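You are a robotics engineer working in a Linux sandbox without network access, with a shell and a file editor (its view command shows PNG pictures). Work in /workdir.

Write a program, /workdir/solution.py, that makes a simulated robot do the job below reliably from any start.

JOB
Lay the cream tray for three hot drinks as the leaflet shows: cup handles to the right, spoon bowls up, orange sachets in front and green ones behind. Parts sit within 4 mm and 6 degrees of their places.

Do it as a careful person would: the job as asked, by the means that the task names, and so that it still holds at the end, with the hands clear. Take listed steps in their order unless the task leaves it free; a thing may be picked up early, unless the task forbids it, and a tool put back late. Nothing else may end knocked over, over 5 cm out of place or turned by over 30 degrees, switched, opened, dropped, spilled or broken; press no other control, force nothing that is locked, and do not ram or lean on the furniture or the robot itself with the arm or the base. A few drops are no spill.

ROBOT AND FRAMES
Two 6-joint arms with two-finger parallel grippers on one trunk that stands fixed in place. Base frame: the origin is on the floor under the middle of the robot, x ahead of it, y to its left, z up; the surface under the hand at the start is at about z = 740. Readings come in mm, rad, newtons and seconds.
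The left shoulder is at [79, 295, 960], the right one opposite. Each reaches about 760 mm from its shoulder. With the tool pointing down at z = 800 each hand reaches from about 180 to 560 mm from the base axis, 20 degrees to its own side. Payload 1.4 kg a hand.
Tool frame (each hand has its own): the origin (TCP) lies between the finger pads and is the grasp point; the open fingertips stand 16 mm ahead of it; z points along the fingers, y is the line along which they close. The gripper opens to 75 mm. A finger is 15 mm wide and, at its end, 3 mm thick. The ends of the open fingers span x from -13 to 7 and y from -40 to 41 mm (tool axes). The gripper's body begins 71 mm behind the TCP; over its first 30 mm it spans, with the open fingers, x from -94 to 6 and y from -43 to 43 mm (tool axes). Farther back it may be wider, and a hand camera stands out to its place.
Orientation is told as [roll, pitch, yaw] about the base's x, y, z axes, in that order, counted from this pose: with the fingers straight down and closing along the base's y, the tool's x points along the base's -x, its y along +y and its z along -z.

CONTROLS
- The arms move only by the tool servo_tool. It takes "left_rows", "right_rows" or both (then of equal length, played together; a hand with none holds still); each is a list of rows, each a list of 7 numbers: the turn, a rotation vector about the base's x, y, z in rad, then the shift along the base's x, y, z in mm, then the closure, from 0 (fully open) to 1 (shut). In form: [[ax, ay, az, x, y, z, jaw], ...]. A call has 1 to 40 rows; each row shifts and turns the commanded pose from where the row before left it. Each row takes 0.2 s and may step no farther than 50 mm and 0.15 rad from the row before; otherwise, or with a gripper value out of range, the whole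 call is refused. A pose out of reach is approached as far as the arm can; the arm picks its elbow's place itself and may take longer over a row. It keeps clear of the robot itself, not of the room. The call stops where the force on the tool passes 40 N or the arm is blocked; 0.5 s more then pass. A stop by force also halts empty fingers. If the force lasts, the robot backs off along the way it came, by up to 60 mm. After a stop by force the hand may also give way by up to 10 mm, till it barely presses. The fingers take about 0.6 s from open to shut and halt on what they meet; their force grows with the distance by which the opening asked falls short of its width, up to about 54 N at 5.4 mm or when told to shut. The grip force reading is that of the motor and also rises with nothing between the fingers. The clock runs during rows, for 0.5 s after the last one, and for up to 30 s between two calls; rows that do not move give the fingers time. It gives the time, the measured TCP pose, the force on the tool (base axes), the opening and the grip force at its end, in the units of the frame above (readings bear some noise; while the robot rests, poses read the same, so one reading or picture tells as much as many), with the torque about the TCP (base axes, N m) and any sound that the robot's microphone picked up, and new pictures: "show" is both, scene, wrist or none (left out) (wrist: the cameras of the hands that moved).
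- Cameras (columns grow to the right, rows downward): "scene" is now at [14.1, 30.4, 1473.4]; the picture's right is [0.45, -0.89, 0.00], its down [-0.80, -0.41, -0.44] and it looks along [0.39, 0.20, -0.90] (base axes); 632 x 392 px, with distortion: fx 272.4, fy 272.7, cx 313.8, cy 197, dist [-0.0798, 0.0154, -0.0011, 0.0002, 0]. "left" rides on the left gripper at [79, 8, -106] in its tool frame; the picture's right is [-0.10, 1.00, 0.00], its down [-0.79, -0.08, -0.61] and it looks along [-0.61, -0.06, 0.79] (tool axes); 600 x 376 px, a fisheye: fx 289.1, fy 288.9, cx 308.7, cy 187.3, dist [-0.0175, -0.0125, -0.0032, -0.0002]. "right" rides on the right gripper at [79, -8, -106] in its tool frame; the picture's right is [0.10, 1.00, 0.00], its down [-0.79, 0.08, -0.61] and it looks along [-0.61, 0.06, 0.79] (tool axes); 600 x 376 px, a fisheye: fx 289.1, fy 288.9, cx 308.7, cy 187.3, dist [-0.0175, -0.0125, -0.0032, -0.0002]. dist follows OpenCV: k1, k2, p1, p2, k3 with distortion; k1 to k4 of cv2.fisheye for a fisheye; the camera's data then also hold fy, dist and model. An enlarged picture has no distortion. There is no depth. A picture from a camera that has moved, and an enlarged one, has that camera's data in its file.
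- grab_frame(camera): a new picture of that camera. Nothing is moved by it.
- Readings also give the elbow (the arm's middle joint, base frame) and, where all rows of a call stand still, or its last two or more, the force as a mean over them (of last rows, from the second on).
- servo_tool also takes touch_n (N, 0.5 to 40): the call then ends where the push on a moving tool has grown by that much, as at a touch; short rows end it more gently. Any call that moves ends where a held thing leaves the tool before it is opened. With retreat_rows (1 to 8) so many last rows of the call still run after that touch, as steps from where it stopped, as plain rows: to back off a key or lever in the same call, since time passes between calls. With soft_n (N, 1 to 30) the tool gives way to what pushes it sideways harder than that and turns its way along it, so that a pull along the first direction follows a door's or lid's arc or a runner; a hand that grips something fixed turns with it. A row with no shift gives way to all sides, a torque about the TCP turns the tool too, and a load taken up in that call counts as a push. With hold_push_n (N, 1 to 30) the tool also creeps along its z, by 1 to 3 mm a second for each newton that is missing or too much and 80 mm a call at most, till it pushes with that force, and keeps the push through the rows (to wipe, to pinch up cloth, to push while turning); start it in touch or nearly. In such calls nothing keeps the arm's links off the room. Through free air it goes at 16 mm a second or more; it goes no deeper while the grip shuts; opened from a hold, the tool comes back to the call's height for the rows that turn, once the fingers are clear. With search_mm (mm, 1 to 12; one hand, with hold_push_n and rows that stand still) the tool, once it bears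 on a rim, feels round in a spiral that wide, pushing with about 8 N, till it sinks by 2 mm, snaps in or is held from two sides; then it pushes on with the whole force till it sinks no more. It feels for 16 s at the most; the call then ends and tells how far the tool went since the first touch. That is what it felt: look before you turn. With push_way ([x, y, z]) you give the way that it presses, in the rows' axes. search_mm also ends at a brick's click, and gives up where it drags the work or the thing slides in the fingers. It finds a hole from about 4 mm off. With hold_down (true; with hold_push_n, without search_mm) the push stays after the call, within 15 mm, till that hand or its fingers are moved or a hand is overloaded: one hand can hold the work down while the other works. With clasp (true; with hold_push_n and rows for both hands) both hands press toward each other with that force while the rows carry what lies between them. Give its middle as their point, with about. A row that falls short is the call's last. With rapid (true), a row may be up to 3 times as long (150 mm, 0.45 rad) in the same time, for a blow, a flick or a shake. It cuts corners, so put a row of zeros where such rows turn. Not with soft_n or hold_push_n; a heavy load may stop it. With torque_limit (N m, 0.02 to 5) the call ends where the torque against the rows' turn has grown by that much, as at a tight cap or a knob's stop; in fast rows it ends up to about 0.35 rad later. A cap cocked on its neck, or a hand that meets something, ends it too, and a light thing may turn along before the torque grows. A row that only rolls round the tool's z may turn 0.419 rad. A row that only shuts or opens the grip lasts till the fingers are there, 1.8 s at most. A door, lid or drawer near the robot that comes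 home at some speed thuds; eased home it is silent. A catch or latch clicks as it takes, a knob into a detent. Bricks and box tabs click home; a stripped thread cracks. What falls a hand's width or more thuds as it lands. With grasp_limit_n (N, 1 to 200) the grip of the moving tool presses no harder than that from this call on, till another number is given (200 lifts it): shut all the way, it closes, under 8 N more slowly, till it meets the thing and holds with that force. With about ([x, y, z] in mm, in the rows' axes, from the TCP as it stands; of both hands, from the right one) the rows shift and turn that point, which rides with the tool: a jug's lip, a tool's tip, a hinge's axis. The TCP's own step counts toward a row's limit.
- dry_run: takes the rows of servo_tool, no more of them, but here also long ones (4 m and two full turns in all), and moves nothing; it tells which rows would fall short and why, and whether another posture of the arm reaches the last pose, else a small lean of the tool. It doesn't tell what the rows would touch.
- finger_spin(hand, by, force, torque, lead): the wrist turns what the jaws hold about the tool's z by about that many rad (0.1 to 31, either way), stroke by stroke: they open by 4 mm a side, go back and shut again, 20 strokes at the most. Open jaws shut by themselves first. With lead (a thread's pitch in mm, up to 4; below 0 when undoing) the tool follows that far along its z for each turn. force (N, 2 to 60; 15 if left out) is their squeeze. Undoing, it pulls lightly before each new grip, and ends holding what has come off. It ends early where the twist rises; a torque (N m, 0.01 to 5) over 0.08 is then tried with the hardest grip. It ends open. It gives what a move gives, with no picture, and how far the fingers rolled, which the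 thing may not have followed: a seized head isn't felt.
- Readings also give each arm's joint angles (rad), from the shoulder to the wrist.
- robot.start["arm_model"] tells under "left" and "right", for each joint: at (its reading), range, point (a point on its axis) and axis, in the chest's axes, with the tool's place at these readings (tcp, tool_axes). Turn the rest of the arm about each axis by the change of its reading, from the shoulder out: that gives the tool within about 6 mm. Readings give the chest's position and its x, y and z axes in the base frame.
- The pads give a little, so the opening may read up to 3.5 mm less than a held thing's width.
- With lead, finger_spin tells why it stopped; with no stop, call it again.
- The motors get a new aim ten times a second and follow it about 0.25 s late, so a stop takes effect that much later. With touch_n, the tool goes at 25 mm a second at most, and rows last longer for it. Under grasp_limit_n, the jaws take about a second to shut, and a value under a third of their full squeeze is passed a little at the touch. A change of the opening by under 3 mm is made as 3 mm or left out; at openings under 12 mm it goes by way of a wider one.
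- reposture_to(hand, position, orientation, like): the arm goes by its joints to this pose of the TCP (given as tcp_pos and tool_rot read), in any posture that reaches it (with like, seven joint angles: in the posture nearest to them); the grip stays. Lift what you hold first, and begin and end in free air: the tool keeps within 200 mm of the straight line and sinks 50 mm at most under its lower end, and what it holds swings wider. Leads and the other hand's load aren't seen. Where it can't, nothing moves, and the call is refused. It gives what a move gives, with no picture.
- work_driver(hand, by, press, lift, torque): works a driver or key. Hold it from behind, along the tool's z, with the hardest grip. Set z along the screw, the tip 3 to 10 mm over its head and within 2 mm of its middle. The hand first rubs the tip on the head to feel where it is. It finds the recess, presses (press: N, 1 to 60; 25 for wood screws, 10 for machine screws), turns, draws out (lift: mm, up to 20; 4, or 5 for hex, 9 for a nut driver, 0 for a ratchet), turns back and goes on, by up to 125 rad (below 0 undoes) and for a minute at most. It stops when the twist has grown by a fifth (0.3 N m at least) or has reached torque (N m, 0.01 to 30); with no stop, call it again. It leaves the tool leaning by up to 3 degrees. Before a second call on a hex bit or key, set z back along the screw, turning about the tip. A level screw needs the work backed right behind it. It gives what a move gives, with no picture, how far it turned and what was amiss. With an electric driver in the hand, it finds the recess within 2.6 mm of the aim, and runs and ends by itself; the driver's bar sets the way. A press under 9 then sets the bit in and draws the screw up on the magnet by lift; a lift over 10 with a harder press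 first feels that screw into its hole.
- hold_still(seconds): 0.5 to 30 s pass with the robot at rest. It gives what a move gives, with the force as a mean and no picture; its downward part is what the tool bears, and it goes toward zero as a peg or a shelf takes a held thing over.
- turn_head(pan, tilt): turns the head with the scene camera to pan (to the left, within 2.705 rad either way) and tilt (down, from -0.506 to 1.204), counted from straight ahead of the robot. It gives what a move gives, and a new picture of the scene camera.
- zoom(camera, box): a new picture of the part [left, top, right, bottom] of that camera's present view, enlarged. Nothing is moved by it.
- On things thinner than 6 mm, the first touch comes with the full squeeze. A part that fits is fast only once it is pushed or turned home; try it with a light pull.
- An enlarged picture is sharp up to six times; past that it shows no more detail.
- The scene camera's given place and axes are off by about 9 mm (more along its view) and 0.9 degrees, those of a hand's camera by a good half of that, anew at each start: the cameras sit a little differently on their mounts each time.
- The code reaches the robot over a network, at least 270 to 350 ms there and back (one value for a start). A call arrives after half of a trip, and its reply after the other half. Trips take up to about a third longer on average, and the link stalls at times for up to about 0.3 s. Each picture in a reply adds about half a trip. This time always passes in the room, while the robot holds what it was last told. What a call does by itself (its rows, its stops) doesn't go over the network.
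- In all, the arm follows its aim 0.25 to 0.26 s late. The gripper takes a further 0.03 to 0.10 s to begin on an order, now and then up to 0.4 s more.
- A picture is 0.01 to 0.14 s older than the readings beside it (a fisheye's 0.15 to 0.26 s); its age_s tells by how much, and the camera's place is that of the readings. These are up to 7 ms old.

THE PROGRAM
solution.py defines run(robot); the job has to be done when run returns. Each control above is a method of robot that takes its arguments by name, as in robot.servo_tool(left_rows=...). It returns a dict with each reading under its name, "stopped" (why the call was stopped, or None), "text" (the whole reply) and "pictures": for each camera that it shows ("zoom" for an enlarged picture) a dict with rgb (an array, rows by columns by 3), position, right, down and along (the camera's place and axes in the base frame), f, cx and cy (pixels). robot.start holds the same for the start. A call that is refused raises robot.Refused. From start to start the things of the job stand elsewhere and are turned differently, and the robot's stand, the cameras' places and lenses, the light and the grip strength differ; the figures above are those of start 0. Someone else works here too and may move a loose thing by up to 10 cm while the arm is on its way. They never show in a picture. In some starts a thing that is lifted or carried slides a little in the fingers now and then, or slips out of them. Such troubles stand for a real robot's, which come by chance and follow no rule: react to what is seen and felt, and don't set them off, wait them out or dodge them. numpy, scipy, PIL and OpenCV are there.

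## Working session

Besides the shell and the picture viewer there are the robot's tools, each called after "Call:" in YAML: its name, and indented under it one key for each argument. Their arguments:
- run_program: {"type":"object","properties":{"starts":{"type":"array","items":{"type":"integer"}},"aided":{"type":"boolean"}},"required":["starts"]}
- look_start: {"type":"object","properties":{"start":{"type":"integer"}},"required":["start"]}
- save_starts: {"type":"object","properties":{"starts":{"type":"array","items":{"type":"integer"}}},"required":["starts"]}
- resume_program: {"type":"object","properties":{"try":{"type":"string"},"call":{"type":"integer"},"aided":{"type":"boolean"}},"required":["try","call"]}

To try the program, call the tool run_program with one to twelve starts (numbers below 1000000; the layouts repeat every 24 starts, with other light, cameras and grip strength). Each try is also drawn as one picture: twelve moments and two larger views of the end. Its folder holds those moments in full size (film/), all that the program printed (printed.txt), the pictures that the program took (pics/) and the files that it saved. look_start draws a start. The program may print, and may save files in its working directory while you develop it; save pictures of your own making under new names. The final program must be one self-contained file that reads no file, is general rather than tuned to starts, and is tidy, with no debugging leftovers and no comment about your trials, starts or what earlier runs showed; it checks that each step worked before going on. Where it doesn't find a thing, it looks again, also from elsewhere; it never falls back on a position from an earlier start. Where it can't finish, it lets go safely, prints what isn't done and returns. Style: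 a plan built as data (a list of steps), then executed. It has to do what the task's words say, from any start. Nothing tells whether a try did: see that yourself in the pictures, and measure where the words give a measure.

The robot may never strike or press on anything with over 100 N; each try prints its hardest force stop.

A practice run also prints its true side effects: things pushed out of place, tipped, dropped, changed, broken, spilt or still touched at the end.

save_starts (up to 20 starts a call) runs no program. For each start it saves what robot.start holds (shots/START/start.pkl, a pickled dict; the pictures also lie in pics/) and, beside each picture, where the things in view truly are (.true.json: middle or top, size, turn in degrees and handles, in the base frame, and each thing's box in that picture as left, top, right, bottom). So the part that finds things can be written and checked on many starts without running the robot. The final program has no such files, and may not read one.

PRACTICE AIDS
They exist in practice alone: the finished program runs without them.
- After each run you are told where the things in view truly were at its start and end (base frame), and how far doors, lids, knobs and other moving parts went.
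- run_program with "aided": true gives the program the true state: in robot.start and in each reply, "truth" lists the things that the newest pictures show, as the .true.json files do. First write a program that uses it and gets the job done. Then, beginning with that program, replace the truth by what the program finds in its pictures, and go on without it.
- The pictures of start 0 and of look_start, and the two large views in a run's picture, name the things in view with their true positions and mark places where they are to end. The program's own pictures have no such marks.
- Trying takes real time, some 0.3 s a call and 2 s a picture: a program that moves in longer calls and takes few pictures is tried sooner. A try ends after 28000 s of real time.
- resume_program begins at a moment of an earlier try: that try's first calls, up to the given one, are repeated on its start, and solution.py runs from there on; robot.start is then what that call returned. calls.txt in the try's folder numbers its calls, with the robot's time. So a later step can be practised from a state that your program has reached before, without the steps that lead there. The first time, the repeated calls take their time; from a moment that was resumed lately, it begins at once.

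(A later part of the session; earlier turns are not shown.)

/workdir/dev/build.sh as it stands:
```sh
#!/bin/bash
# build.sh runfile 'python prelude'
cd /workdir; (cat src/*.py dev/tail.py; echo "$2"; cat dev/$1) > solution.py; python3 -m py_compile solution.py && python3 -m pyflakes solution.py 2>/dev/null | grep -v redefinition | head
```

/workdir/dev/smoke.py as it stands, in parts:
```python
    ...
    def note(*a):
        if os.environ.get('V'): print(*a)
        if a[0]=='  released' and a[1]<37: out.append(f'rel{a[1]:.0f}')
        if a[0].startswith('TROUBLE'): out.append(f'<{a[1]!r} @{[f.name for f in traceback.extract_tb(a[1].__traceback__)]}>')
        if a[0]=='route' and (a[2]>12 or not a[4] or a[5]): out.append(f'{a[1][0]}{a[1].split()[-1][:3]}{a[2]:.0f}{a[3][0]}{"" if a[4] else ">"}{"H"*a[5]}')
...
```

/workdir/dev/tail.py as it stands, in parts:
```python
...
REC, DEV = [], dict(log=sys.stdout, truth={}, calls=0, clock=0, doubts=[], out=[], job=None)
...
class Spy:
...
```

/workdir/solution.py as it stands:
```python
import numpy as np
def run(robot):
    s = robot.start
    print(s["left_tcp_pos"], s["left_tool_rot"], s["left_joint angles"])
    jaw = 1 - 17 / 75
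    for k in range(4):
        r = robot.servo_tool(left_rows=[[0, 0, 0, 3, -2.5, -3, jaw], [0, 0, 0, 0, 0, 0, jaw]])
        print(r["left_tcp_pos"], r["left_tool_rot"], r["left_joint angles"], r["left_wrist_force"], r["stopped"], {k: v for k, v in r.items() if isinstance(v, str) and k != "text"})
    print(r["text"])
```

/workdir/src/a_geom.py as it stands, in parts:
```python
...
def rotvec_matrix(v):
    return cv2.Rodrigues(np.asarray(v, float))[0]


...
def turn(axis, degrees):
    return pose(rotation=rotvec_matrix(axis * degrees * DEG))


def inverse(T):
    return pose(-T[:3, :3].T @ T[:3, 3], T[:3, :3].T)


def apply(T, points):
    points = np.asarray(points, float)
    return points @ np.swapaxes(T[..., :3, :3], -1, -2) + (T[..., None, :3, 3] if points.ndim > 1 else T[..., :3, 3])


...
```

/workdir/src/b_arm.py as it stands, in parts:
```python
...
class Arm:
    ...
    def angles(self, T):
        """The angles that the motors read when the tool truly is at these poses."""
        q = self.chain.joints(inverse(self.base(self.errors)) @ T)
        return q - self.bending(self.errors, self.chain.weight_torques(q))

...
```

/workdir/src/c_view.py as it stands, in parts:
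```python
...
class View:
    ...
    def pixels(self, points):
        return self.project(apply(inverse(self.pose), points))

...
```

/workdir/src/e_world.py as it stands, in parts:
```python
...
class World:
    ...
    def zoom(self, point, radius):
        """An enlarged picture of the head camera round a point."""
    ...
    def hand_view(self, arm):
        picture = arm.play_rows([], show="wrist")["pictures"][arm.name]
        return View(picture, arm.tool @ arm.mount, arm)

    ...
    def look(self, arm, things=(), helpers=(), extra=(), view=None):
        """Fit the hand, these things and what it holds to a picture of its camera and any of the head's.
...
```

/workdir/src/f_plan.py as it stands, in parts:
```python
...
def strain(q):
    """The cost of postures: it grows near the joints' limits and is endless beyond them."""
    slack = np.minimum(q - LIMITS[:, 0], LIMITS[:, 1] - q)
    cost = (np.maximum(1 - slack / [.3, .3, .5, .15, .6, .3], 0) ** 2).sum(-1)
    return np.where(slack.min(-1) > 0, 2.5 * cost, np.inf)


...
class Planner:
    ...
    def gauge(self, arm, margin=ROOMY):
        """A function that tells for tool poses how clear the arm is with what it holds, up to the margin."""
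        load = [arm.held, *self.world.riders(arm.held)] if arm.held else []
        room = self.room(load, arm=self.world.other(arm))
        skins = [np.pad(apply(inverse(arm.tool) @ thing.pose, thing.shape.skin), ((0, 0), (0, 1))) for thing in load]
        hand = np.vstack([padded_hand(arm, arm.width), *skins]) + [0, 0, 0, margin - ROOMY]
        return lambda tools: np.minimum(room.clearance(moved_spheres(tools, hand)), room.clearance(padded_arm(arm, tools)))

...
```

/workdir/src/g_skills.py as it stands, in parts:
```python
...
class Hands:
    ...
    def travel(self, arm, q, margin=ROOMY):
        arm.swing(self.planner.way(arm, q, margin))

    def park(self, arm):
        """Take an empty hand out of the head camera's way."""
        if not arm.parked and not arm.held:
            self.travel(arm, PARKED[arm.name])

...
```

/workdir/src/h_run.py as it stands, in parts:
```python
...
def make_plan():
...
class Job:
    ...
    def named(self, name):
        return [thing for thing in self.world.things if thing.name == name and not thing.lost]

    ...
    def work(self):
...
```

```bash
cd /workdir; for s in 60 53 70; do echo "#### $s"; awk '/===== holder 1/{f=1} /===== spoon/{if(f)n++} n>=2{f=0} f' runs/024_start$s/log.txt | cut -c1-190 | head -36; done
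```

```text
#### 60
===== holder 1 call 651 clock 1215.2 cpu 74
route holder 4.7 left True False
L089 c653 cam[0.3 -0.2 0.2 -0.0 -0.0 -0.0] hhol 0.80/137 [0.6 3.9 -2.6 -0.0 0.0 0.1] tray 0.00/0
L090 c655 cam[0.3 -0.4 -0.1 -0.0 -0.1 -0.0] hhol 0.90/105 [-0.3 0.6 0.1 0.0 0.0 0.0] tray 0.00/0
  approach [-1.3  1.7  0.1 -0.1  0.2  0.1]
L091 c661 cam[-0.5 0.5 0.3 0.0 0.0 0.0] hhol 0.71/114 [0.5 -0.6 -0.3 -0.0 -0.0 -0.0] tray 0.00/0
  at [ 1.8  0.6  4.2  0.1 -0.1 -0.0] [ 3.2  1.5 -0.3]
  width 4.6
L092! c671 cam[-0.0 -0.0 -0.0 -0.0 -0.0 0.0] hhol 0.45/99 [-2.0 -0.7 -2.4 -0.0 -0.5 0.4] tray 0.00/0
  put cost 2.15 [2.2 inf]
L093! c674 cam[0.3 -0.5 0.4 0.0 -0.0 -0.0] hhol 0.47/113 [0.0 -0.0 -0.4 0.1 0.5 -0.0] tray 0.95/279
  lower 35.0 [ 4.9  3.5  0.1  1.3 -1.4  0.6] [-0.2 -0.4 -0.1]
L094! c680 cam[-0.2 0.7 -0.7 0.1 0.1 -0.0] hhol 0.50/117 [0.5 -0.6 2.3 -1.2 4.6 1.6] tray 0.93/292
  lower 13.2 [ 5.0  2.2  2.3  2.8 -4.2 -0.2] [ 0.0  0.3 -0.8]
  at rim [-0.4  0.4 -0.7  0.7  0.3 -0.2]
L095! c687 cam[0.1 -0.2 0.1 0.0 0.0 -0.0] hhol 0.52/84 [-0.0 0.0 0.1 -0.1 0.3 0.0] tray 0.72/65
  lower 0 [-1.3  0.5 -3.7  0.8  0.4 -0.4] [ 0.3 -1.2  0.0]
L096! c695 cam[-0.2 0.5 -0.2 0.1 0.0 -0.0] hhol 0.56/113 [0.1 0.1 0.1 -0.0 0.4 -0.1] tray 0.93/282
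  lower 13.2 [ 1.6 -0.2  0.6 -0.1 -0.6 -0.1] [-0.4 -0.3  0.8]
  at rim [-0.2 -0.0  0.4 -0.1 -0.5  0.0]
L097! c704 cam[0.1 -0.1 0.1 0.0 0.0 -0.0] hhol 0.59/83 [-0.0 0.0 0.1 -0.0 0.1 -0.0] tray 0.78/64
  lower 0 [ 0.5 -0.3  0.2 -0.2 -0.4 -0.1] [-0.3  0.3  1.8]
  released 37.0
L098 c712 cam[-0.3 0.3 -0.2 0.1 0.1 -0.0] hhol 0.73/108 [0.6 0.3 -0.2 0.4 -0.4 -0.0] tray 0.95/276
placed holder 0.3/0.1 mine 72.4 148.9 40.6 0.1 0.0 TRUE 73.0 149.0 40.0 112.0 0.0
doubts
===== spoon 1 call 715 clock 1324.3 cpu 81
route spoon 19.9 left False False
L099 c718 cam[-0.1 -0.0 0.2 -0.0 -0.0 -0.0] sspo 0.96/52 [0.1 -0.0 -0.0 0.1 0.1 -0.1] ssta 0.96/48 [0.2 0.1 -0.1 -0.0 0.0 0.1] tray 0.00/0
L100 c720 cam[0.5 0.2 -0.1 0.0 -0.0 0.0] sspo 0.88/51 [0.1 -0.0 -0.0 0.1 -0.1 -0.3] ssta 0.94/53 [-0.7 -0.5 0.1 -0.0 -0.0 -0.0] tray 0.00/0
  approach [-0.3 -1.4  3.3 -0.1 -0.1 -0.3]
L101 c727 cam[0.0 0.2 -0.1 0.0 0.0 0.0] sspo 0.92/53 [-0.0 -0.0 -0.0 0.3 -0.0 -0.1] ssta 0.96/53 [0.0 -0.3 0.0 -0.0 0.0 -0.0] tray 0.00/0
  at [ 0.7  0.2  0.1  1.1  2.3 -0.2] [ 0.9 -0.5  0.7]
  width 4.4
L102 c736 cam[0.1 0.3 -0.0 0.0 0.0 -0.0] sspo 0.73/48 [-0.1 -0.1 -0.1 0.1 0.1 -0.7] tray 0.00/0
  put cost 4.14 [4.1 inf]
#### 53
===== holder 1 call 429 clock 826.6 cpu 54
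route holder 2.9 left True False
L066 c431 cam[0.0 -0.1 0.3 0.0 -0.0 -0.0] hhol 0.86/174 [1.5 2.8 -2.6 -0.0 -0.0 -0.1] tray 0.00/0
L067 c433 cam[-0.5 0.5 0.1 0.0 0.0 0.0] hhol 0.87/159 [0.5 -0.8 -0.0 -0.0 -0.0 0.1] tray 0.00/0
  approach [-0.5 -1.7  0.2 -0.3  0.2  0.2]
L068 c440 cam[-0.1 0.0 0.1 0.0 -0.0 0.0] hhol 0.86/123 [0.2 0.0 -0.1 -0.0 0.0 -0.4] tray 0.00/0
  at [-0.7  0.1 -0.1 -0.1  0.0 -0.1] [-1.6 -0.8  1.7]
  width 3.5
L069 c446 cam[0.0 0.0 0.0 0.0 0.0 -0.0] hhol 0.86/112 [-0.4 0.2 0.1 -0.4 0.1 0.8] tray 0.00/0
  put cost 1.44 [1.4 inf]
L070 c449 cam[0.9 -0.3 -0.3 -0.0 -0.0 0.0] hhol 0.81/170 [-0.6 0.2 0.2 -0.3 0.1 0.8] tray 0.96/300
  lower 35.0 [ 3.5  1.9  4.7  0.5 -1.4  0.8] [ 2.0 -0.2 -0.2]
L071 c455 cam[0.2 -0.6 -0.1 -0.0 -0.0 0.0] hhol 0.72/160 [0.1 -0.0 0.0 -0.0 0.1 0.2] tray 0.92/315
  lower 13.2 [ 0.0  0.3 -0.9 -0.3  0.4  0.0] [-0.1  0.3  0.7]
  at rim [-0.3  0.2  0.6 -0.3  0.3  0.0]
L072 c463 cam[-0.1 0.3 0.1 -0.0 -0.0 0.0] hhol 0.87/95 [0.1 0.0 0.0 -0.2 0.4 0.1] tray 0.85/92
  lower 0 [ 0.3 -0.2 -0.3 -0.4  0.0 -0.0] [-2.9 -0.5  3.7]
  released 37.0
L073 c471 cam[-0.1 -0.2 -0.1 0.0 0.0 -0.0] hhol 0.85/247 [-0.1 0.2 -0.1 -0.4 -0.0 0.9] tray 0.95/293
placed holder 0.6/0.9 mine 71.9 149.1 40.6 0.9 0.0 TRUE 71.4 150.3 40.0 242.0 0.0
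doubts
===== spoon 1 call 474 clock 905.2 cpu 59
route spoon 9.0 left False False
L074 c477 cam[0.3 -0.2 0.4 -0.0 -0.0 0.0] sspo 0.94/52 [0.2 -0.1 0.0 -0.0 -0.3 -0.1] ssta 1.00/54 [-0.3 0.1 -0.1 -0.0 -0.0 -0.1] tray 0.00/0
L075 c479 cam[0.2 0.2 -0.1 0.0 -0.0 0.0] sspo 1.00/52 [-0.0 -0.0 0.0 0.1 -0.0 -0.5] ssta 0.98/56 [-0.4 -0.3 0.1 -0.0 -0.0 -0.0] tray 0.00/0
  approach [-2.0 -1.8  1.4 -0.2 -0.2 -0.7]
L076 c488 cam[-0.1 -0.1 0.1 0.0 0.0 0.0] sspo 0.92/53 [0.1 -0.0 -0.0 -0.0 -0.1 -0.6] ssta 1.00/54 [0.1 0.1 -0.1 -0.0 -0.0 -0.0] tray 0.00/0
  at [-0.3  0.4 -1.0  0.5  0.2  0.4] [-2.1  1.1  0.6]
  width 4.6
L077 c496 cam[-0.1 -0.1 0.2 -0.0 -0.0 -0.0] sspo 0.93/57 [0.2 -0.2 0.2 0.4 -0.1 -0.5] tray 0.00/0
  put cost 2.08 [2.1 inf]
L078 c499 cam[0.8 -0.1 0.7 0.0 -0.1 -0.0] hhol 0.83/203 [0.2 0.2 0.0 -0.0 0.0 0.2] sspo 0.96/102 [-0.6 -0.2 0.1 0.5 0.1 -0.5] tray 0.91/233
  lower 82.0 [ 2.9  3.0  0.5  0.1 -1.2 -0.1] [ 0.6 -0.9  0.4] mine 72.1 149.4 40.6 1.1 0.0 TRUE 71.4 150.3 40.0 242.0 0.0
L079 c505 cam[-0.4 0.2 -0.5 0.1 0.0 -0.0] sspo 0.95/91 [0.1 -0.2 0.1 0.4 0.2 -0.6] tray 0.92/244
  lower 59.8 [ 0.5 -0.5  0.4  0.1  1.1  0.8] [-1.2 -0.4 -0.2] mine 72.2 149.5 40.7 1.8 0.0 TRUE 71.4 150.3 40.0 242.0 0.0
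  at rim [0.0 0.3 1.2 0.1 0.9 0.9]
#### 70
===== holder 1 call 626 clock 1199.3 cpu 76
route holder 3.2 left True False
L093 c628 cam[-0.1 -0.7 -0.2 -0.1 0.0 0.0] hhol 0.90/132 [0.4 2.1 0.9 -0.3 -0.1 0.6] tray 0.00/0
L094 c630 cam[-0.8 0.7 0.1 0.1 0.0 0.0] hhol 0.90/117 [0.3 -0.7 -0.0 0.1 0.0 -0.3] tray 0.00/0
  approach [ 0.7 -1.6  0.1 -0.0 -0.1 -0.5]
L095 c636 cam[0.2 -0.5 0.2 -0.0 -0.0 -0.0] hhol 0.74/113 [-0.1 0.3 -0.3 0.0 -0.1 0.2] tray 0.00/0
  at [-2.3  0.8 -0.7 -0.1  0.3  0.1] [-2.8 -0.6  1.1]
  width 2.9
L096! c646 cam[0.0 -0.0 -0.1 -0.0 -0.0 0.0] hhol 0.80/107 [-1.4 0.1 2.1 -0.3 0.6 2.3] tray 0.00/0
  put cost 2.11 [2.1 inf]
L097 c649 cam[0.3 -0.5 -0.8 0.1 -0.0 0.0] hhol 0.74/152 [0.1 -0.1 0.2 0.1 0.1 -0.0] tray 0.96/477
  lower 35.0 [ 7.4 -3.7  8.8 -0.2 -2.1 -0.9] [ 2.3 -0.1 -1.5]
L098 c655 cam[-0.2 -0.7 -0.2 0.0 0.0 -0.0] hhol 0.70/150 [0.1 0.0 0.4 -0.1 0.1 0.2] tray 0.93/484
  lower 13.2 [-0.1  0.8  0.8 -0.2  0.5  0.2] [0.8 0.1 0.4]
  at rim [-0.2  0.6  0.0 -0.2  0.4  0.2]
L099 c665 cam[-0.1 -0.1 -0.2 -0.0 0.0 0.0] hhol 0.78/90 [0.4 -0.1 -0.4 -0.1 0.0 -0.2] tray 0.91/224
  lower 0 [0.2 0.2 0.3 0.1 0.3 0.1] [-0.2 -0.3  0.4]
  released 37.0
L100 c673 cam[0.6 0.3 0.1 0.0 -0.0 0.0] hhol 0.69/183 [-0.1 -1.0 -0.5 -1.1 -0.2 -0.3] tray 0.97/463
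placed holder 0.6/0.3 mine 71.8 148.3 40.6 -0.3 0.0 TRUE 72.0 148.0 40.0 118.0 0.0
doubts gcup 0.57/129
===== spoon 1 call 676 clock 1285.8 cpu 80
route spoon 16.7 right True True
L101 c678 cam[0.3 0.3 -0.3 -0.1 0.0 0.1] sspo 0.74/31 [-0.1 0.1 0.0 0.1 0.4 0.6] ssta 0.98/51 [-0.6 0.3 0.0 0.0 0.0 0.0] tray 0.00/0
L102 c680 cam[-0.0 -0.3 -0.2 -0.1 -0.0 -0.0] sspo 0.77/30 [-0.0 0.0 0.0 -0.1 0.1 -0.2] ssta 0.98/50 [0.0 0.6 0.0 -0.0 0.0 0.1] tray 0.00/0
  approach [-0.1  0.9  1.7 -0.1 -0.0 -0.2]
L103 c688 cam[-0.1 0.2 0.6 -0.0 -0.0 -0.0] sspo 0.80/25 [-0.1 0.1 0.0 0.3 0.2 -0.8] ssta 0.95/43 [-0.0 -0.0 -0.1 0.0 0.0 0.0] tray 0.00/0
  at [-0.6  0.2 -1.2  0.2  0.1 -0.7] [ 0.8 -0.8 -0.2]
  width 3.1
L104 c699 cam[-0.0 0.3 -0.1 -0.1 -0.0 0.0] sspo 0.95/21 [-0.3 0.1 -0.3 0.1 1.0 0.6] tray 0.82/40
  meeting 10.4
L105 c702 cam[0.6 0.1 0.5 -0.2 0.1 -0.1] sspo 0.97/65 [-1.6 0.2 1.7 -0.0 0.3 0.6] tray 0.96/742
L106 c705 cam[1.2 -0.4 -0.8 -0.1 -0.2 0.2] sspo 0.94/64 [-0.3 -0.1 -0.2 -0.1 -0.0 0.0] tray 0.95/645
L107 c708 cam[0.6 -0.3 -0.3 -0.1 -0.0 0.0] sspo 0.94/63 [-0.0 -0.0 -0.2 -0.2 -0.1 0.0] tray 0.97/631
  approach [ 2.0  1.9 -0.5  0.2 -0.1  0.8]
L108 c715 cam[0.4 -0.0 -0.4 -0.0 0.1 0.0] sspo 0.78/18 [0.0 0.0 -0.1 0.0 -0.3 -0.4] tray 0.97/466
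```

```bash
cd /workdir; cat dev/mm.py; python3 dev/mm.py 3 024_start60:look089a :look091a :look093a :look093b :look098a :look098b; python3 -c "
import cv2;print(cv2.imread('/workdir/m.png').shape)"
```

```text
import sys,cv2,glob,numpy as np
# mm.py cols  run:name[:x0,y0,x1,y1[:scale]] ...
cols=int(sys.argv[1]);ims=[];run=box=None;s=1
for a in sys.argv[2:]:
    p=a.split(':')
    if p[0]: run=glob.glob(f'/workdir/runs/{p[0]}')[0]
    if len(p)>2: box=list(map(int,p[2].split(','))) if p[2] else None
    if len(p)>3: s=float(p[3])
    n=p[1];f=f'{run}/pics/{n}.png' if '_' in n else f'{run}/{n}' if '.' in n else f'{run}/look{n if n[-1] in "abcd" else n+"a"}.jpg'
    im=cv2.imread(f)
    if '_' in n: im=(255*(im/255.)**.75).astype(np.uint8)
    if box: im=im[box[1]:box[3],box[0]:box[2]]
    im=cv2.resize(im,None,fx=s,fy=s,interpolation=cv2.INTER_AREA if s<1 else cv2.INTER_CUBIC);cv2.putText(im,n,(4,16),0,.55,(0,255,0),1);ims.append(im)
H=max(i.shape[0] for i in ims);W=max(i.shape[1] for i in ims)
M=np.zeros((H*((len(ims)+cols-1)//cols),W*cols,3),np.uint8)
for k,i in enumerate(ims): M[k//cols*H:k//cols*H+i.shape[0],k%cols*W:k%cols*W+i.shape[1]]=i
cv2.imwrite('/workdir/m.png',M)
(451, 1440, 3)[ WARN:0@0.006] global loadsave.cpp:275 findDecoder imread_('/workdir/runs/024_start60/looklook089a.jpg'): can't open/read file: check file path/integrity
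Traceback (most recent call last):
  File "/workdir/dev/mm.py", line 13, in <module>
    im=cv2.resize(im,None,fx=s,fy=s,interpolation=cv2.INTER_AREA if s<1 else cv2.INTER_CUBIC);cv2.putText(im,n,(4,16),0,.55,(0,255,0),1);ims.append(im)
cv2.error: OpenCV(4.12.0) /io/opencv/modules/imgproc/src/resize.cpp:4208: error: (-215:Assertion failed) !ssize.empty() in function 'resize'
```

View /workdir/m.png

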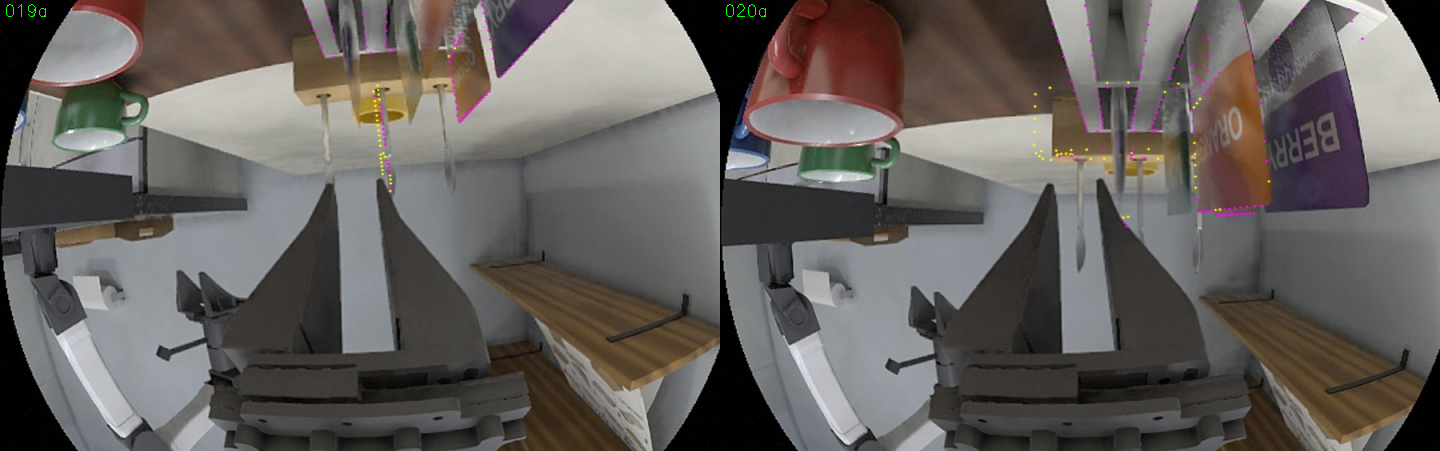

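```bash
cd /workdir; python3 dev/mm.py 3 024_start60:089a:200,0,700,420 :091a :093a :093b:250,250,750,670 :098a:200,0,700,420 :098b:250,250,750,670
```

```text
(no output)
```

View /workdir/m.png

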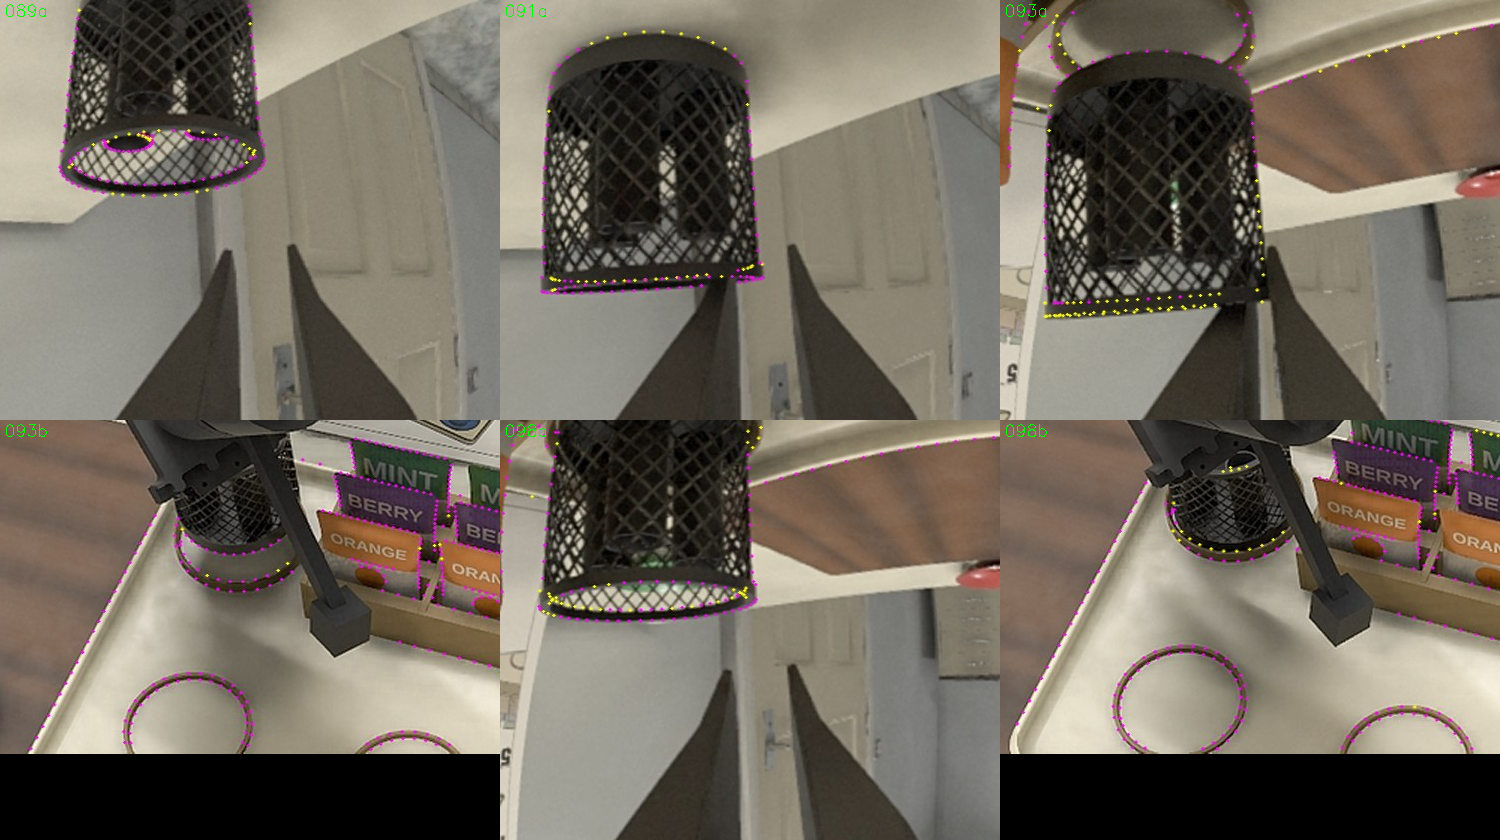

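```bash
cd /workdir; for s in 53 70; do echo "#### $s"; awk '/===== spoon/{f=1} /===== white jar/{f=0} f' runs/024_start$s/log.txt | grep -v "^L\|doubts\|approach\|width\|meeting\|put cost" | sed -e 's/  */ /g' | cut -c1-150 | head -62; done
```

```text
#### 53
===== spoon 1 call 474 clock 905.2 cpu 59
route spoon 9.0 left False False
 at [-0.3 0.4 -1.0 0.5 0.2 0.4] [-2.1 1.1 0.6]
 lower 82.0 [ 2.9 3.0 0.5 0.1 -1.2 -0.1] [ 0.6 -0.9 0.4] mine 72.1 149.4 40.6 1.1 0.0 TRUE 71.4 150.3 40.0 242.0 0.0
 lower 59.8 [ 0.5 -0.5 0.4 0.1 1.1 0.8] [-1.2 -0.4 -0.2] mine 72.2 149.5 40.7 1.8 0.0 TRUE 71.4 150.3 40.0 242.0 0.0
 at rim [0.0 0.3 1.2 0.1 0.9 0.9]
 lower 0 [-1.5 -0.5 -0.4 0.4 0.1 -0.1] [-1.7 -0.4 3.7] mine 72.1 149.7 40.4 1.1 0.0 TRUE 70.4 150.3 40.0 242.0 0.0
 released 46.0
placed spoon 1.6/0.8 mine 92.7 151.1 68.4 62.7 0.2 TRUE 91.4 151.6 69.0 61.0 0.0
===== spoon 2 call 534 clock 1016.7 cpu 65
route spoon 0.5 left True False
 at [ 0.4 0.5 0.9 -0.1 0.2 -0.3] [ 0.3 0.2 -0.2]
 lower 82.0 [ 2.3 -4.7 0.9 -0.7 -0.2 -0.5] [ 2.5 -0.6 0.1] mine 73.4 149.6 40.9 2.5 0.0 TRUE 72.4 150.3 40.0 242.0 0.0
 lower 59.8 [ 0.0 1.9 -0.1 0.7 0.2 0.1] [-2.8 -1.3 -0.4] mine 73.5 149.6 40.9 2.4 0.0 TRUE 72.4 150.3 40.0 242.0 0.0
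 at rim [-0.6 -0.6 -0.7 0.9 0.1 0.5]
 lower 0 [ 0.7 1.1 -0.5 1.3 -0.4 0.5] [ 1.2 -1.0 7.7] mine 73.5 149.8 40.8 2.2 0.0 TRUE 72.4 150.3 40.0 242.0 0.0
 released 46.0
placed spoon 0.8/0.8 mine 92.2 150.0 68.8 2.2 0.6 TRUE 91.4 150.6 69.0 2.0 0.0
===== spoon 1 call 595 clock 1127.4 cpu 71
route spoon 15.7 right True True
 at [ 0.7 -0.4 0.1 0.9 -0.6 -1.0] [1.9 1.5 0.1]
 at [ 0.4 0.3 0.5 0.6 -0.2 1.4] [-1.6 0.5 -0.8]
 released 46.0
 lower 82.0 [ 1.9 0.3 2.7 -0.2 -1.0 -0.3] [-0.4 0.5 0.8] mine 73.6 149.8 40.8 3.1 0.0 TRUE 72.4 150.3 40.0 242.0 0.0
 lower 59.8 [ 1.3 0.3 0.4 0.6 -0.7 1.1] [-0.7 0.5 -0.6] mine 73.6 149.8 40.9 3.5 0.0 TRUE 72.4 150.3 40.0 242.0 0.0
 at rim [ 0.2 0.0 0.3 0.4 -0.6 1.1]
 lower 0 [ 0.6 0.0 -0.2 0.9 -1.5 2.2] [-0.1 0.4 0.8] mine 73.7 149.7 40.6 4.6 0.0 TRUE 72.4 149.3 40.0 244.0 0.0
 released 46.0
placed spoon 1.3/2.7 mine 66.4 133.6 68.4 -118.1 1.3 TRUE 65.7 133.2 69.0 243.0 2.0
===== spoon 3 call 683 clock 1296.0 cpu 80
route spoon 2.1 left True False
 at [ 0.0 -0.4 1.3 -0.0 -0.3 -0.2] [ 1.1 0.8 -0.7]
 lower 82.0 [ 5.5 3.6 3.5 0.9 -0.8 1.2] [2.0 0.1 1.0] mine 74.0 149.4 40.7 5.4 0.0 TRUE 73.4 149.3 40.0 244.0 0.0
 lower 59.8 [ 0.1 -1.0 -0.0 -0.3 0.3 -0.6] [-3.2 -0.9 -1.1] mine 74.0 149.3 40.6 5.2 0.0 TRUE 73.4 149.3 40.0 244.0 0.0
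 at rim [ 0.1 0.2 0.5 -0.4 -0.0 -0.5]
 lower 0 [-0.2 -0.8 1.0 -0.6 -0.5 -0.9] [-0.9 0.5 0.6] mine 74.0 149.1 40.6 4.8 0.0 TRUE 73.4 149.3 40.0 244.0 0.0
 released 46.0
placed spoon 1.5/1.8 mine 93.9 149.7 68.5 4.2 1.7 TRUE 93.4 149.7 69.0 6.0 1.0
===== holder 2 call 748 clock 1406.5 cpu 85
route holder 0.2 left True False
 at [-0.5 0.4 -0.4 -0.2 -0.0 -0.5] [-0.9 0.1 0.9]
TROUBLE Trouble('the holder cannot be put down with this grip') call 765 carry_out:2258 put:1999
TROUBLE again Trouble('the holder cannot be put down with this grip') call 774 attempt:2273 put:1999
TROUBLE again Trouble('the holder cannot be put down with this grip') call 777 attempt:2273 put:1999
TROUBLE again Trouble('the holder cannot be put down with this grip') call 780 attempt:2273 put:1999
TROUBLE again Trouble('the holder cannot be put down with this grip') call 783 attempt:2273 put:1999
 lower 35.0 [ 3.8 3.7 1.8 1.6 -2.8 -2.0] [ 1.8 -0.1 -1.9]
 lower 9.1 [ 2.1 1.1 -1.2 0.3 -0.6 0.5] [ 0.3 1.2 -0.9]
 at rim [ 0.8 0.1 -0.3 0.5 -1.0 0.6]
 lower 0 [ 0.3 1.0 -3.7 1.1 -1.2 0.3] [ 1.0 2.9 18.0]
 lower 9.1 [ 0.2 0.2 -0.9 0.1 -0.5 1.0] [ 0.1 -1.1 -0.8]
 at rim [ 0.0 -0.1 0.2 0.2 -0.9 1.0]
 lower 0 [ 0.5 0.0 -3.6 0.3 -1.1 1.2] [-0.9 1.2 15.9]
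 lower 9.1 [ 2.3 0.7 -0.5 0.9 -1.2 0.1] [-0.9 0.1 0.8]
 at rim [ 0.1 0.3 -0.5 1.0 -1.3 0.1]
 lower 0 [ 0.7 1.0 -4.0 1.5 -1.3 0.2] [ 0.0 2.4 14.1]
 released 37.0
placed holder 4.2/0.0 mine -61.5 128.2 44.8 -0.1 0.0 TRUE -62.3 128.9 43.0 240.0 3.0
===== holder 3 call 853 clock 1570.0 cpu 95
route holder 3.1 left True False
 at [-0.2 0.5 0.6 -0.1 0.0 -0.9] [-0.9 -0.1 1.7]
 lower 35.0 [-0.9 6.8 3.2 1.5 1.2 -0.7] [ 0.8 -0.6 -0.5]
#### 70
===== spoon 1 call 676 clock 1285.8 cpu 80
route spoon 16.7 right True True
 at [-0.6 0.2 -1.2 0.2 0.1 -0.7] [ 0.8 -0.8 -0.2]
 at [-0.3 -0.4 0.5 -0.4 -0.4 0.1] [ 0.9 -0.1 0.0]
 released 46.0
 lower 82.0 [ 0.0 0.7 1.7 -0.3 0.4 0.0] [-2.7 -1.2 0.0] mine 71.9 148.3 40.6 -0.0 0.0 TRUE 72.0 148.0 40.0 118.0 0.0
 lower 59.8 [-0.9 -0.6 0.1 -0.1 0.3 0.9] [-0.4 0.6 0.0] mine 71.8 148.3 40.6 -0.3 0.0 TRUE 72.0 148.0 40.0 118.0 0.0
 at rim [ 0.5 -0.3 0.6 0.0 -0.0 0.9]
 lower 0 [-0.7 1.2 -2.4 0.5 2.3 2.0] [-2.7 0.2 0.1] mine 71.4 148.3 40.7 1.5 0.0 TRUE 71.0 148.0 40.0 118.0 0.0
 released 22.0
placed spoon 2.6/4.0 mine 92.6 147.6 69.3 -3.0 1.5 TRUE 92.0 147.0 69.0 -2.0 0.0
===== spoon 1 call 765 clock 1451.4 cpu 91
route spoon 15.3 right True True
 at [ 0.1 0.4 0.2 0.0 -0.5 -0.0] [ 0.2 -0.8 0.5]
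 at [0.5 0.8 0.3 1.2 0.5 1.2] [ 0.8 -1.0 0.1]
 released 46.0
 lower 82.0 [ 2.4 2.2 4.6 0.1 -0.8 0.2] [0.4 0.3 1.4] mine 71.3 148.3 40.4 -0.3 0.0 TRUE 71.0 148.0 40.0 118.0 0.0
 lower 59.8 [ 0.9 0.2 0.8 0.5 -0.3 -0.5] [-1.7 -0.2 0.5] mine 71.3 148.3 40.4 -0.4 0.0 TRUE 71.0 148.0 40.0 118.0 0.0
 at rim [ 0.2 -0.1 0.4 0.1 -0.4 -0.5]
 lower 0 [-0.4 0.3 -0.9 -0.3 -0.4 -0.7] [ 0.1 -0.7 1.1] mine 71.3 148.3 40.4 -0.4 0.0 TRUE 71.0 148.0 40.0 118.0 0.0
 released 46.0
placed spoon 1.6/1.4 mine 62.8 130.8 68.3 -120.6 1.4 TRUE 61.0 130.0 69.0 241.0 2.0
===== spoon 2 call 857 clock 1628.0 cpu 101
route spoon 4.2 left True False
 at [-0.9 0.7 0.0 0.5 1.3 0.5] [0.6 0.4 0.6]
 lower 82.0 [ 5.0 -1.3 5.9 0.2 -0.5 -1.6] [-0.3 0.4 -1.0] mine 71.8 148.1 41.1 -1.1 0.0 TRUE 74.0 148.0 40.0 117.0 0.0
 lower 59.8 [-0.5 -0.2 -1.9 0.3 0.0 -1.2] [-0.3 0.7 -0.3] mine 72.4 148.1 41.3 -2.0 0.0 TRUE 74.0 148.0 40.0 117.0 0.0
 at rim [-1.4 0.1 -0.7 0.3 0.0 -1.1]
 lower 0 [-0.8 1.1 1.6 0.3 1.0 -2.4] [-2.6 0.4 -0.4] mine 71.8 148.0 41.5 -3.8 0.0 TRUE 71.0 148.0 40.0 117.0 0.0
 released 46.0
placed spoon 0.2/2.3 mine 90.9 147.3 69.1 -0.7 1.2 TRUE 92.0 147.0 69.0 -2.0 0.0
===== spoon 1 call 924 clock 1745.3 cpu 108
route spoon 19.4 right False True
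 at [-0.4 -0.2 -0.5 -0.2 -0.4 0.9] [ 1.0 -0.3 0.1]
 at [-0.6 -0.1 0.7 0.3 0.8 1.6] [-1.8 0.4 -0.3]
 released 46.0
 lower 82.0 [ 2.5 3.9 6.6 0.1 -1.1 1.9] [ 0.1 -0.5 0.0] mine 71.7 148.2 41.0 -2.2 0.0 TRUE 71.0 148.0 40.0 117.0 0.0
 lower 59.8 [ 1.8 0.9 -0.3 0.5 -0.5 -0.5] [-2.5 0.3 -1.0] mine 71.5 148.1 40.9 -2.2 0.0 TRUE 71.0 148.0 40.0 117.0 0.0
 at rim [-0.2 0.5 0.2 0.5 -0.3 -0.7]
 lower 0 [ 0.6 -0.3 -0.8 0.1 -1.7 -0.5] [-0.2 0.6 1.2] mine 71.6 148.3 40.6 -2.1 0.0 TRUE 72.0 148.0 40.0 117.0 0.0
 released 46.0
placed spoon 1.8/2.3 mine 64.6 165.4 68.6 88.2 2.2 TRUE 65.0 166.0 69.0 89.0 3.0
===== spoon 2 call 1011 clock 1906.3 cpu 118
route spoon 1.6 left True False
 at [-0.7 0.0 1.1 0.1 -0.1 -0.3] [-2.9 0.6 0.0]
 lower 82.0 [ 6.4 3.5 6.6 1.0 -1.6 -0.7] [ 0.7 0.2 -1.7] mine 71.8 148.6 40.8 -4.1 0.0 TRUE 72.0 148.0 40.0 116.0 0.0
 lower 59.8 [ 0.2 -0.5 -0.6 -0.2 0.2 -1.1] [-0.2 0.7 0.2] mine 71.8 148.5 40.8 -5.0 0.0 TRUE 72.0 148.0 40.0 116.0 0.0
 at rim [ 0.6 -0.2 -0.1 -0.3 0.1 -1.0]
 lower 0 [-0.6 0.8 0.0 -0.4 -0.3 -1.5] [ 0.2 -0.4 10.3] mine 71.8 148.5 40.7 -5.2 0.0 TRUE 72.0 148.0 40.0 116.0 0.0
 released 46.0
placed spoon 0.3/1.2 mine 64.2 165.6 68.8 115.7 0.5 TRUE 64.0 166.0 69.0 116.0 0.0
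===== holder 2 call 1069 clock 2008.2 cpu 124
TROUBLE final Trouble('there is no way to bring the holder to its place') call 1069 run:2317 work:2310 carry_out:2251 next_move:2245
```

```bash
cd /workdir; cat > dev/r_p.py <<'E'

def run(robot):
    DEV["log"] = open("log.txt", "w", buffering=1)
    job = Job(Spy(robot), [s for s in make_plan() if s.name == "holder"]); note("job", job)
    job.work()
    W, H = job.world, job.hands; arm = job.arms[0]; holder = job.named("holder")[0]
    for k, tube in enumerate(HOLDER.TUBES[1:]):
        point = apply(holder.pose @ tube, [0, 0, 56])
        best = None
        for roll in range(-180, 180, 10):
            for tilt in (0, 8, 16, 24):
                sight = rotvec_matrix(X * 0) @ [0, -np.sin(tilt * DEG), np.cos(tilt * DEG)]
                C = turn(Z, roll) @ turn(X, 180) @ turn(X, -tilt)
                C[:3, 3] = point + [0, 0, 190]
                T = C @ inverse(arm.mount)
                c = strain(arm.angles(T)) + tilt / 10
                if H.planner.gauge(arm)(T[None])[0] >= ROOMY and (best is None or c < best[0]): best = c, T
        H.travel(arm, arm.angles(best[1])); v = W.hand_view(arm); W.look(arm, [holder], view=v)
        u = v.pixels(point); r = 45
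        box = [float(x) for x in (u[0] - r, max(u[1] - r, 0), u[0] + r, max(u[1] - r, 0) + 2 * r)]
        p = robot.zoom(camera="left", box=box)["pictures"]["zoom"]
        cv2.imwrite(f"tube{k}.png", (255 * (p["rgb"][..., ::-1] / 255.) ** .45).astype(np.uint8)); print(best[0], p["f"], inverse(holder.pose) @ v.pose)
    H.park(arm)
E
dev/build.sh r_p.py ''
```

```text
(no output)
```

Call:
run_program:
  starts: [0]
  aided: true

```text
start 0: the program ran to its end; ended at 271 s after 146 calls; force stops 0; side effects: none; picture: runs/027_start0/film.png
truly, at the start (base frame, mm): cream guest tray middle [420.0, 270.0, 768.0], turned -90.0 degrees; red saucer middle [387.0, 739.0, 757.0], turned -95.0 degrees; red cup middle [366.0, 5.0, 775.0], turned 60.0 degrees; green saucer middle [498.0, 553.0, 759.0], turned 105.0 degrees; green cup middle [266.0, -118.0, 775.0], turned -15.0 degrees; blue saucer middle [265.0, 555.0, 759.0], turned -90.0 degrees; blue cup middle [267.0, 0.0, 775.0], turned 10.0 degrees; small mesh holder middle [594.0, 785.0, 776.0], turned 174.0 degrees; little spoon middle [443.0, -162.0, 814.0], turned -90.0 degrees; little spoon middle [485.0, -162.0, 814.0], turned -90.0 degrees; little spoon middle [527.0, -162.0, 814.0], turned -90.0 degrees; green sachet middle [498.0, -77.0, 794.0], turned -90.0 degrees; green sachet middle [471.0, -7.0, 794.0], turned -90.0 degrees; purple sachet middle [525.0, -7.0, 794.0], turned -90.0 degrees; purple sachet middle [471.0, -77.0, 794.0], turned -90.0 degrees; orange sachet middle [525.0, -77.0, 794.0], turned -90.0 degrees
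truly, at the end (base frame, mm): cream guest tray middle [420.0, 270.0, 768.0], turned -90.0 degrees; red saucer middle [387.0, 739.0, 757.0], turned -95.0 degrees; red cup middle [366.0, 5.0, 775.0], turned 60.0 degrees; green saucer middle [498.0, 553.0, 759.0], turned 105.0 degrees; green cup middle [266.0, -118.0, 775.0], turned -15.0 degrees; blue saucer middle [265.0, 555.0, 759.0], turned -90.0 degrees; blue cup middle [267.0, 0.0, 775.0], turned 10.0 degrees; small mesh holder middle [492.0, 419.0, 789.0], turned 149.0 degrees; little spoon middle [444.0, -162.0, 814.0], turned -90.0 degrees; little spoon middle [486.0, -162.0, 814.0], turned -90.0 degrees; little spoon middle [528.0, -162.0, 814.0], turned -90.0 degrees; green sachet middle [498.0, -77.0, 794.0], turned -90.0 degrees; green sachet middle [471.0, -7.0, 794.0], turned -90.0 degrees; purple sachet middle [525.0, -7.0, 794.0], turned -90.0 degrees; purple sachet middle [471.0, -77.0, 794.0], turned -90.0 degrees; orange sachet middle [525.0, -77.0, 794.0], turned -90.0 degrees
0.0 1890.1 [[ -1.0  -0.3  -0.0 -12.4]
 [ -0.3   0.9   0.0 -14.9]
 [ -0.0   0.0  -1.0 246.0]
 [  0.0   0.0   0.0   1.0]]
0.0 1892.9 [[ -1.0  -0.3   0.0  -7.4]
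 [ -0.3   1.0   0.0  16.2]
 [ -0.0   0.0  -1.0 245.2]
 [  0.0   0.0   0.0   1.0]]
```

```bash
cd /workdir; python3 dev/mm.py 2 027_start0:tube0.png :tube1.png
```

```text
(no output)
```

View /workdir/m.png

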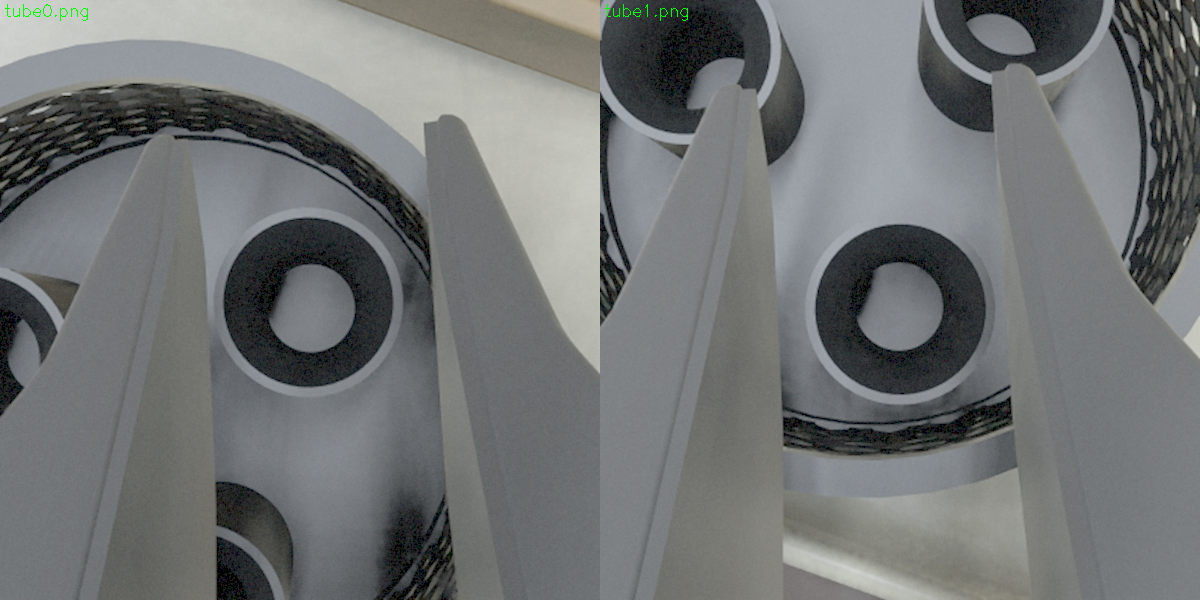

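```bash
cd /workdir; ls runs/024_start60 | grep -v look; sed -n '800,803p' runs/024_start60/calls.txt | cut -c1-400; cat runs/026*/printed.txt | cut -c1-200 | head -30
```

```text
calls.txt
end.pkl
film
film.png
log.txt
pics
printed.txt
solution.py
survey.pkl
800 1492.0 s servo_tool
801 1492.3 s zoom
802 1493.6 s servo_tool
803 1496.0 s servo_tool
[517.3, -178.9, 897.4] [0.087, -1.007, -1.593] [0.682, 1.218, 0.0, 0.504, 0.585, 0.913, -0.562]
[515.7, -176.9, 881.6] [0.04, -0.986, -1.553] [0.682, 1.255, 0.0, 0.478, 0.607, 0.911, -0.564] [-15.3, 11.7, -3.1] None {}
[508.4, -177.4, 866.7] [-0.021, -0.987, -1.527] [0.682, 1.271, 0.0, 0.499, 0.6, 0.88, -0.565] [-3.1, 2.6, -0.1] stopped in row 2 (left hand): the force on the tool passed its limit at 40 N (the readin
[508.7, -174.9, 842.8] [-0.052, -0.964, -1.499] [0.681, 1.323, 0.0, 0.473, 0.604, 0.883, -0.569] [1.2, -1.2, -0.5] stopped in row 2 (left hand): the force on the tool passed its limit at 40 N (the rea
[501.2, -173.8, 809.7] [-0.152, -0.993, -1.472] [0.667, 1.377, 0.0, 0.51, 0.545, 0.792, -0.585] [-0.8, 0.7, -0.3] stopped in row 2 (left hand): the force on the tool passed its limit at 40 N (the read
clock: 250.5
left_tcp_pos: [501.2, -173.8, 809.7]
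left_tool_rot: [-0.152, -0.993, -1.472]
left_wrist_force: [-0.8, 0.7, -0.3]
left_torque: [0.0, 0.0, 0.01]
left_grip_width: 17.4
left_finger_force: 0.2
left_joint angles: [0.667, 1.377, 0.0, 0.51, 0.545, 0.792, -0.585]
left_elbow: [279.1, 127.0, 1011.0]
right_tcp_pos: [166.7, -574.1, 978.7]
right_tool_rot: [-0.002, -0.005, -1.192]
right_wrist_force: [0.4, 0.3, 0.9]
right_torque: [0.01, 0.01, -0.04]
right_grip_width: 75.0
right_finger_force: 0.0
right_joint angles: [-1.197, 0.248, 0.0, 1.55, 1.339, 1.573, -0.007]
right_elbow: [90.7, -379.0, 1216.1]
left joints allow a turn about the tool's z of: [1.396, -0.175]
chest position: [0.1, -0.2, 959.9]
chest axes: [[1.0, 0.0, 0.0], [0.0, 1.0, 0.0], [0.0, 0.0, 1.0]]
head pan, tilt: [0.3, 1.002]
stops so far: 3, the hardest at 40 N
stopped in row 2 (left hand): the force on the tool passed its limit at 40 N (the readings are from after the stop); the commanded pose is now the measured one
```

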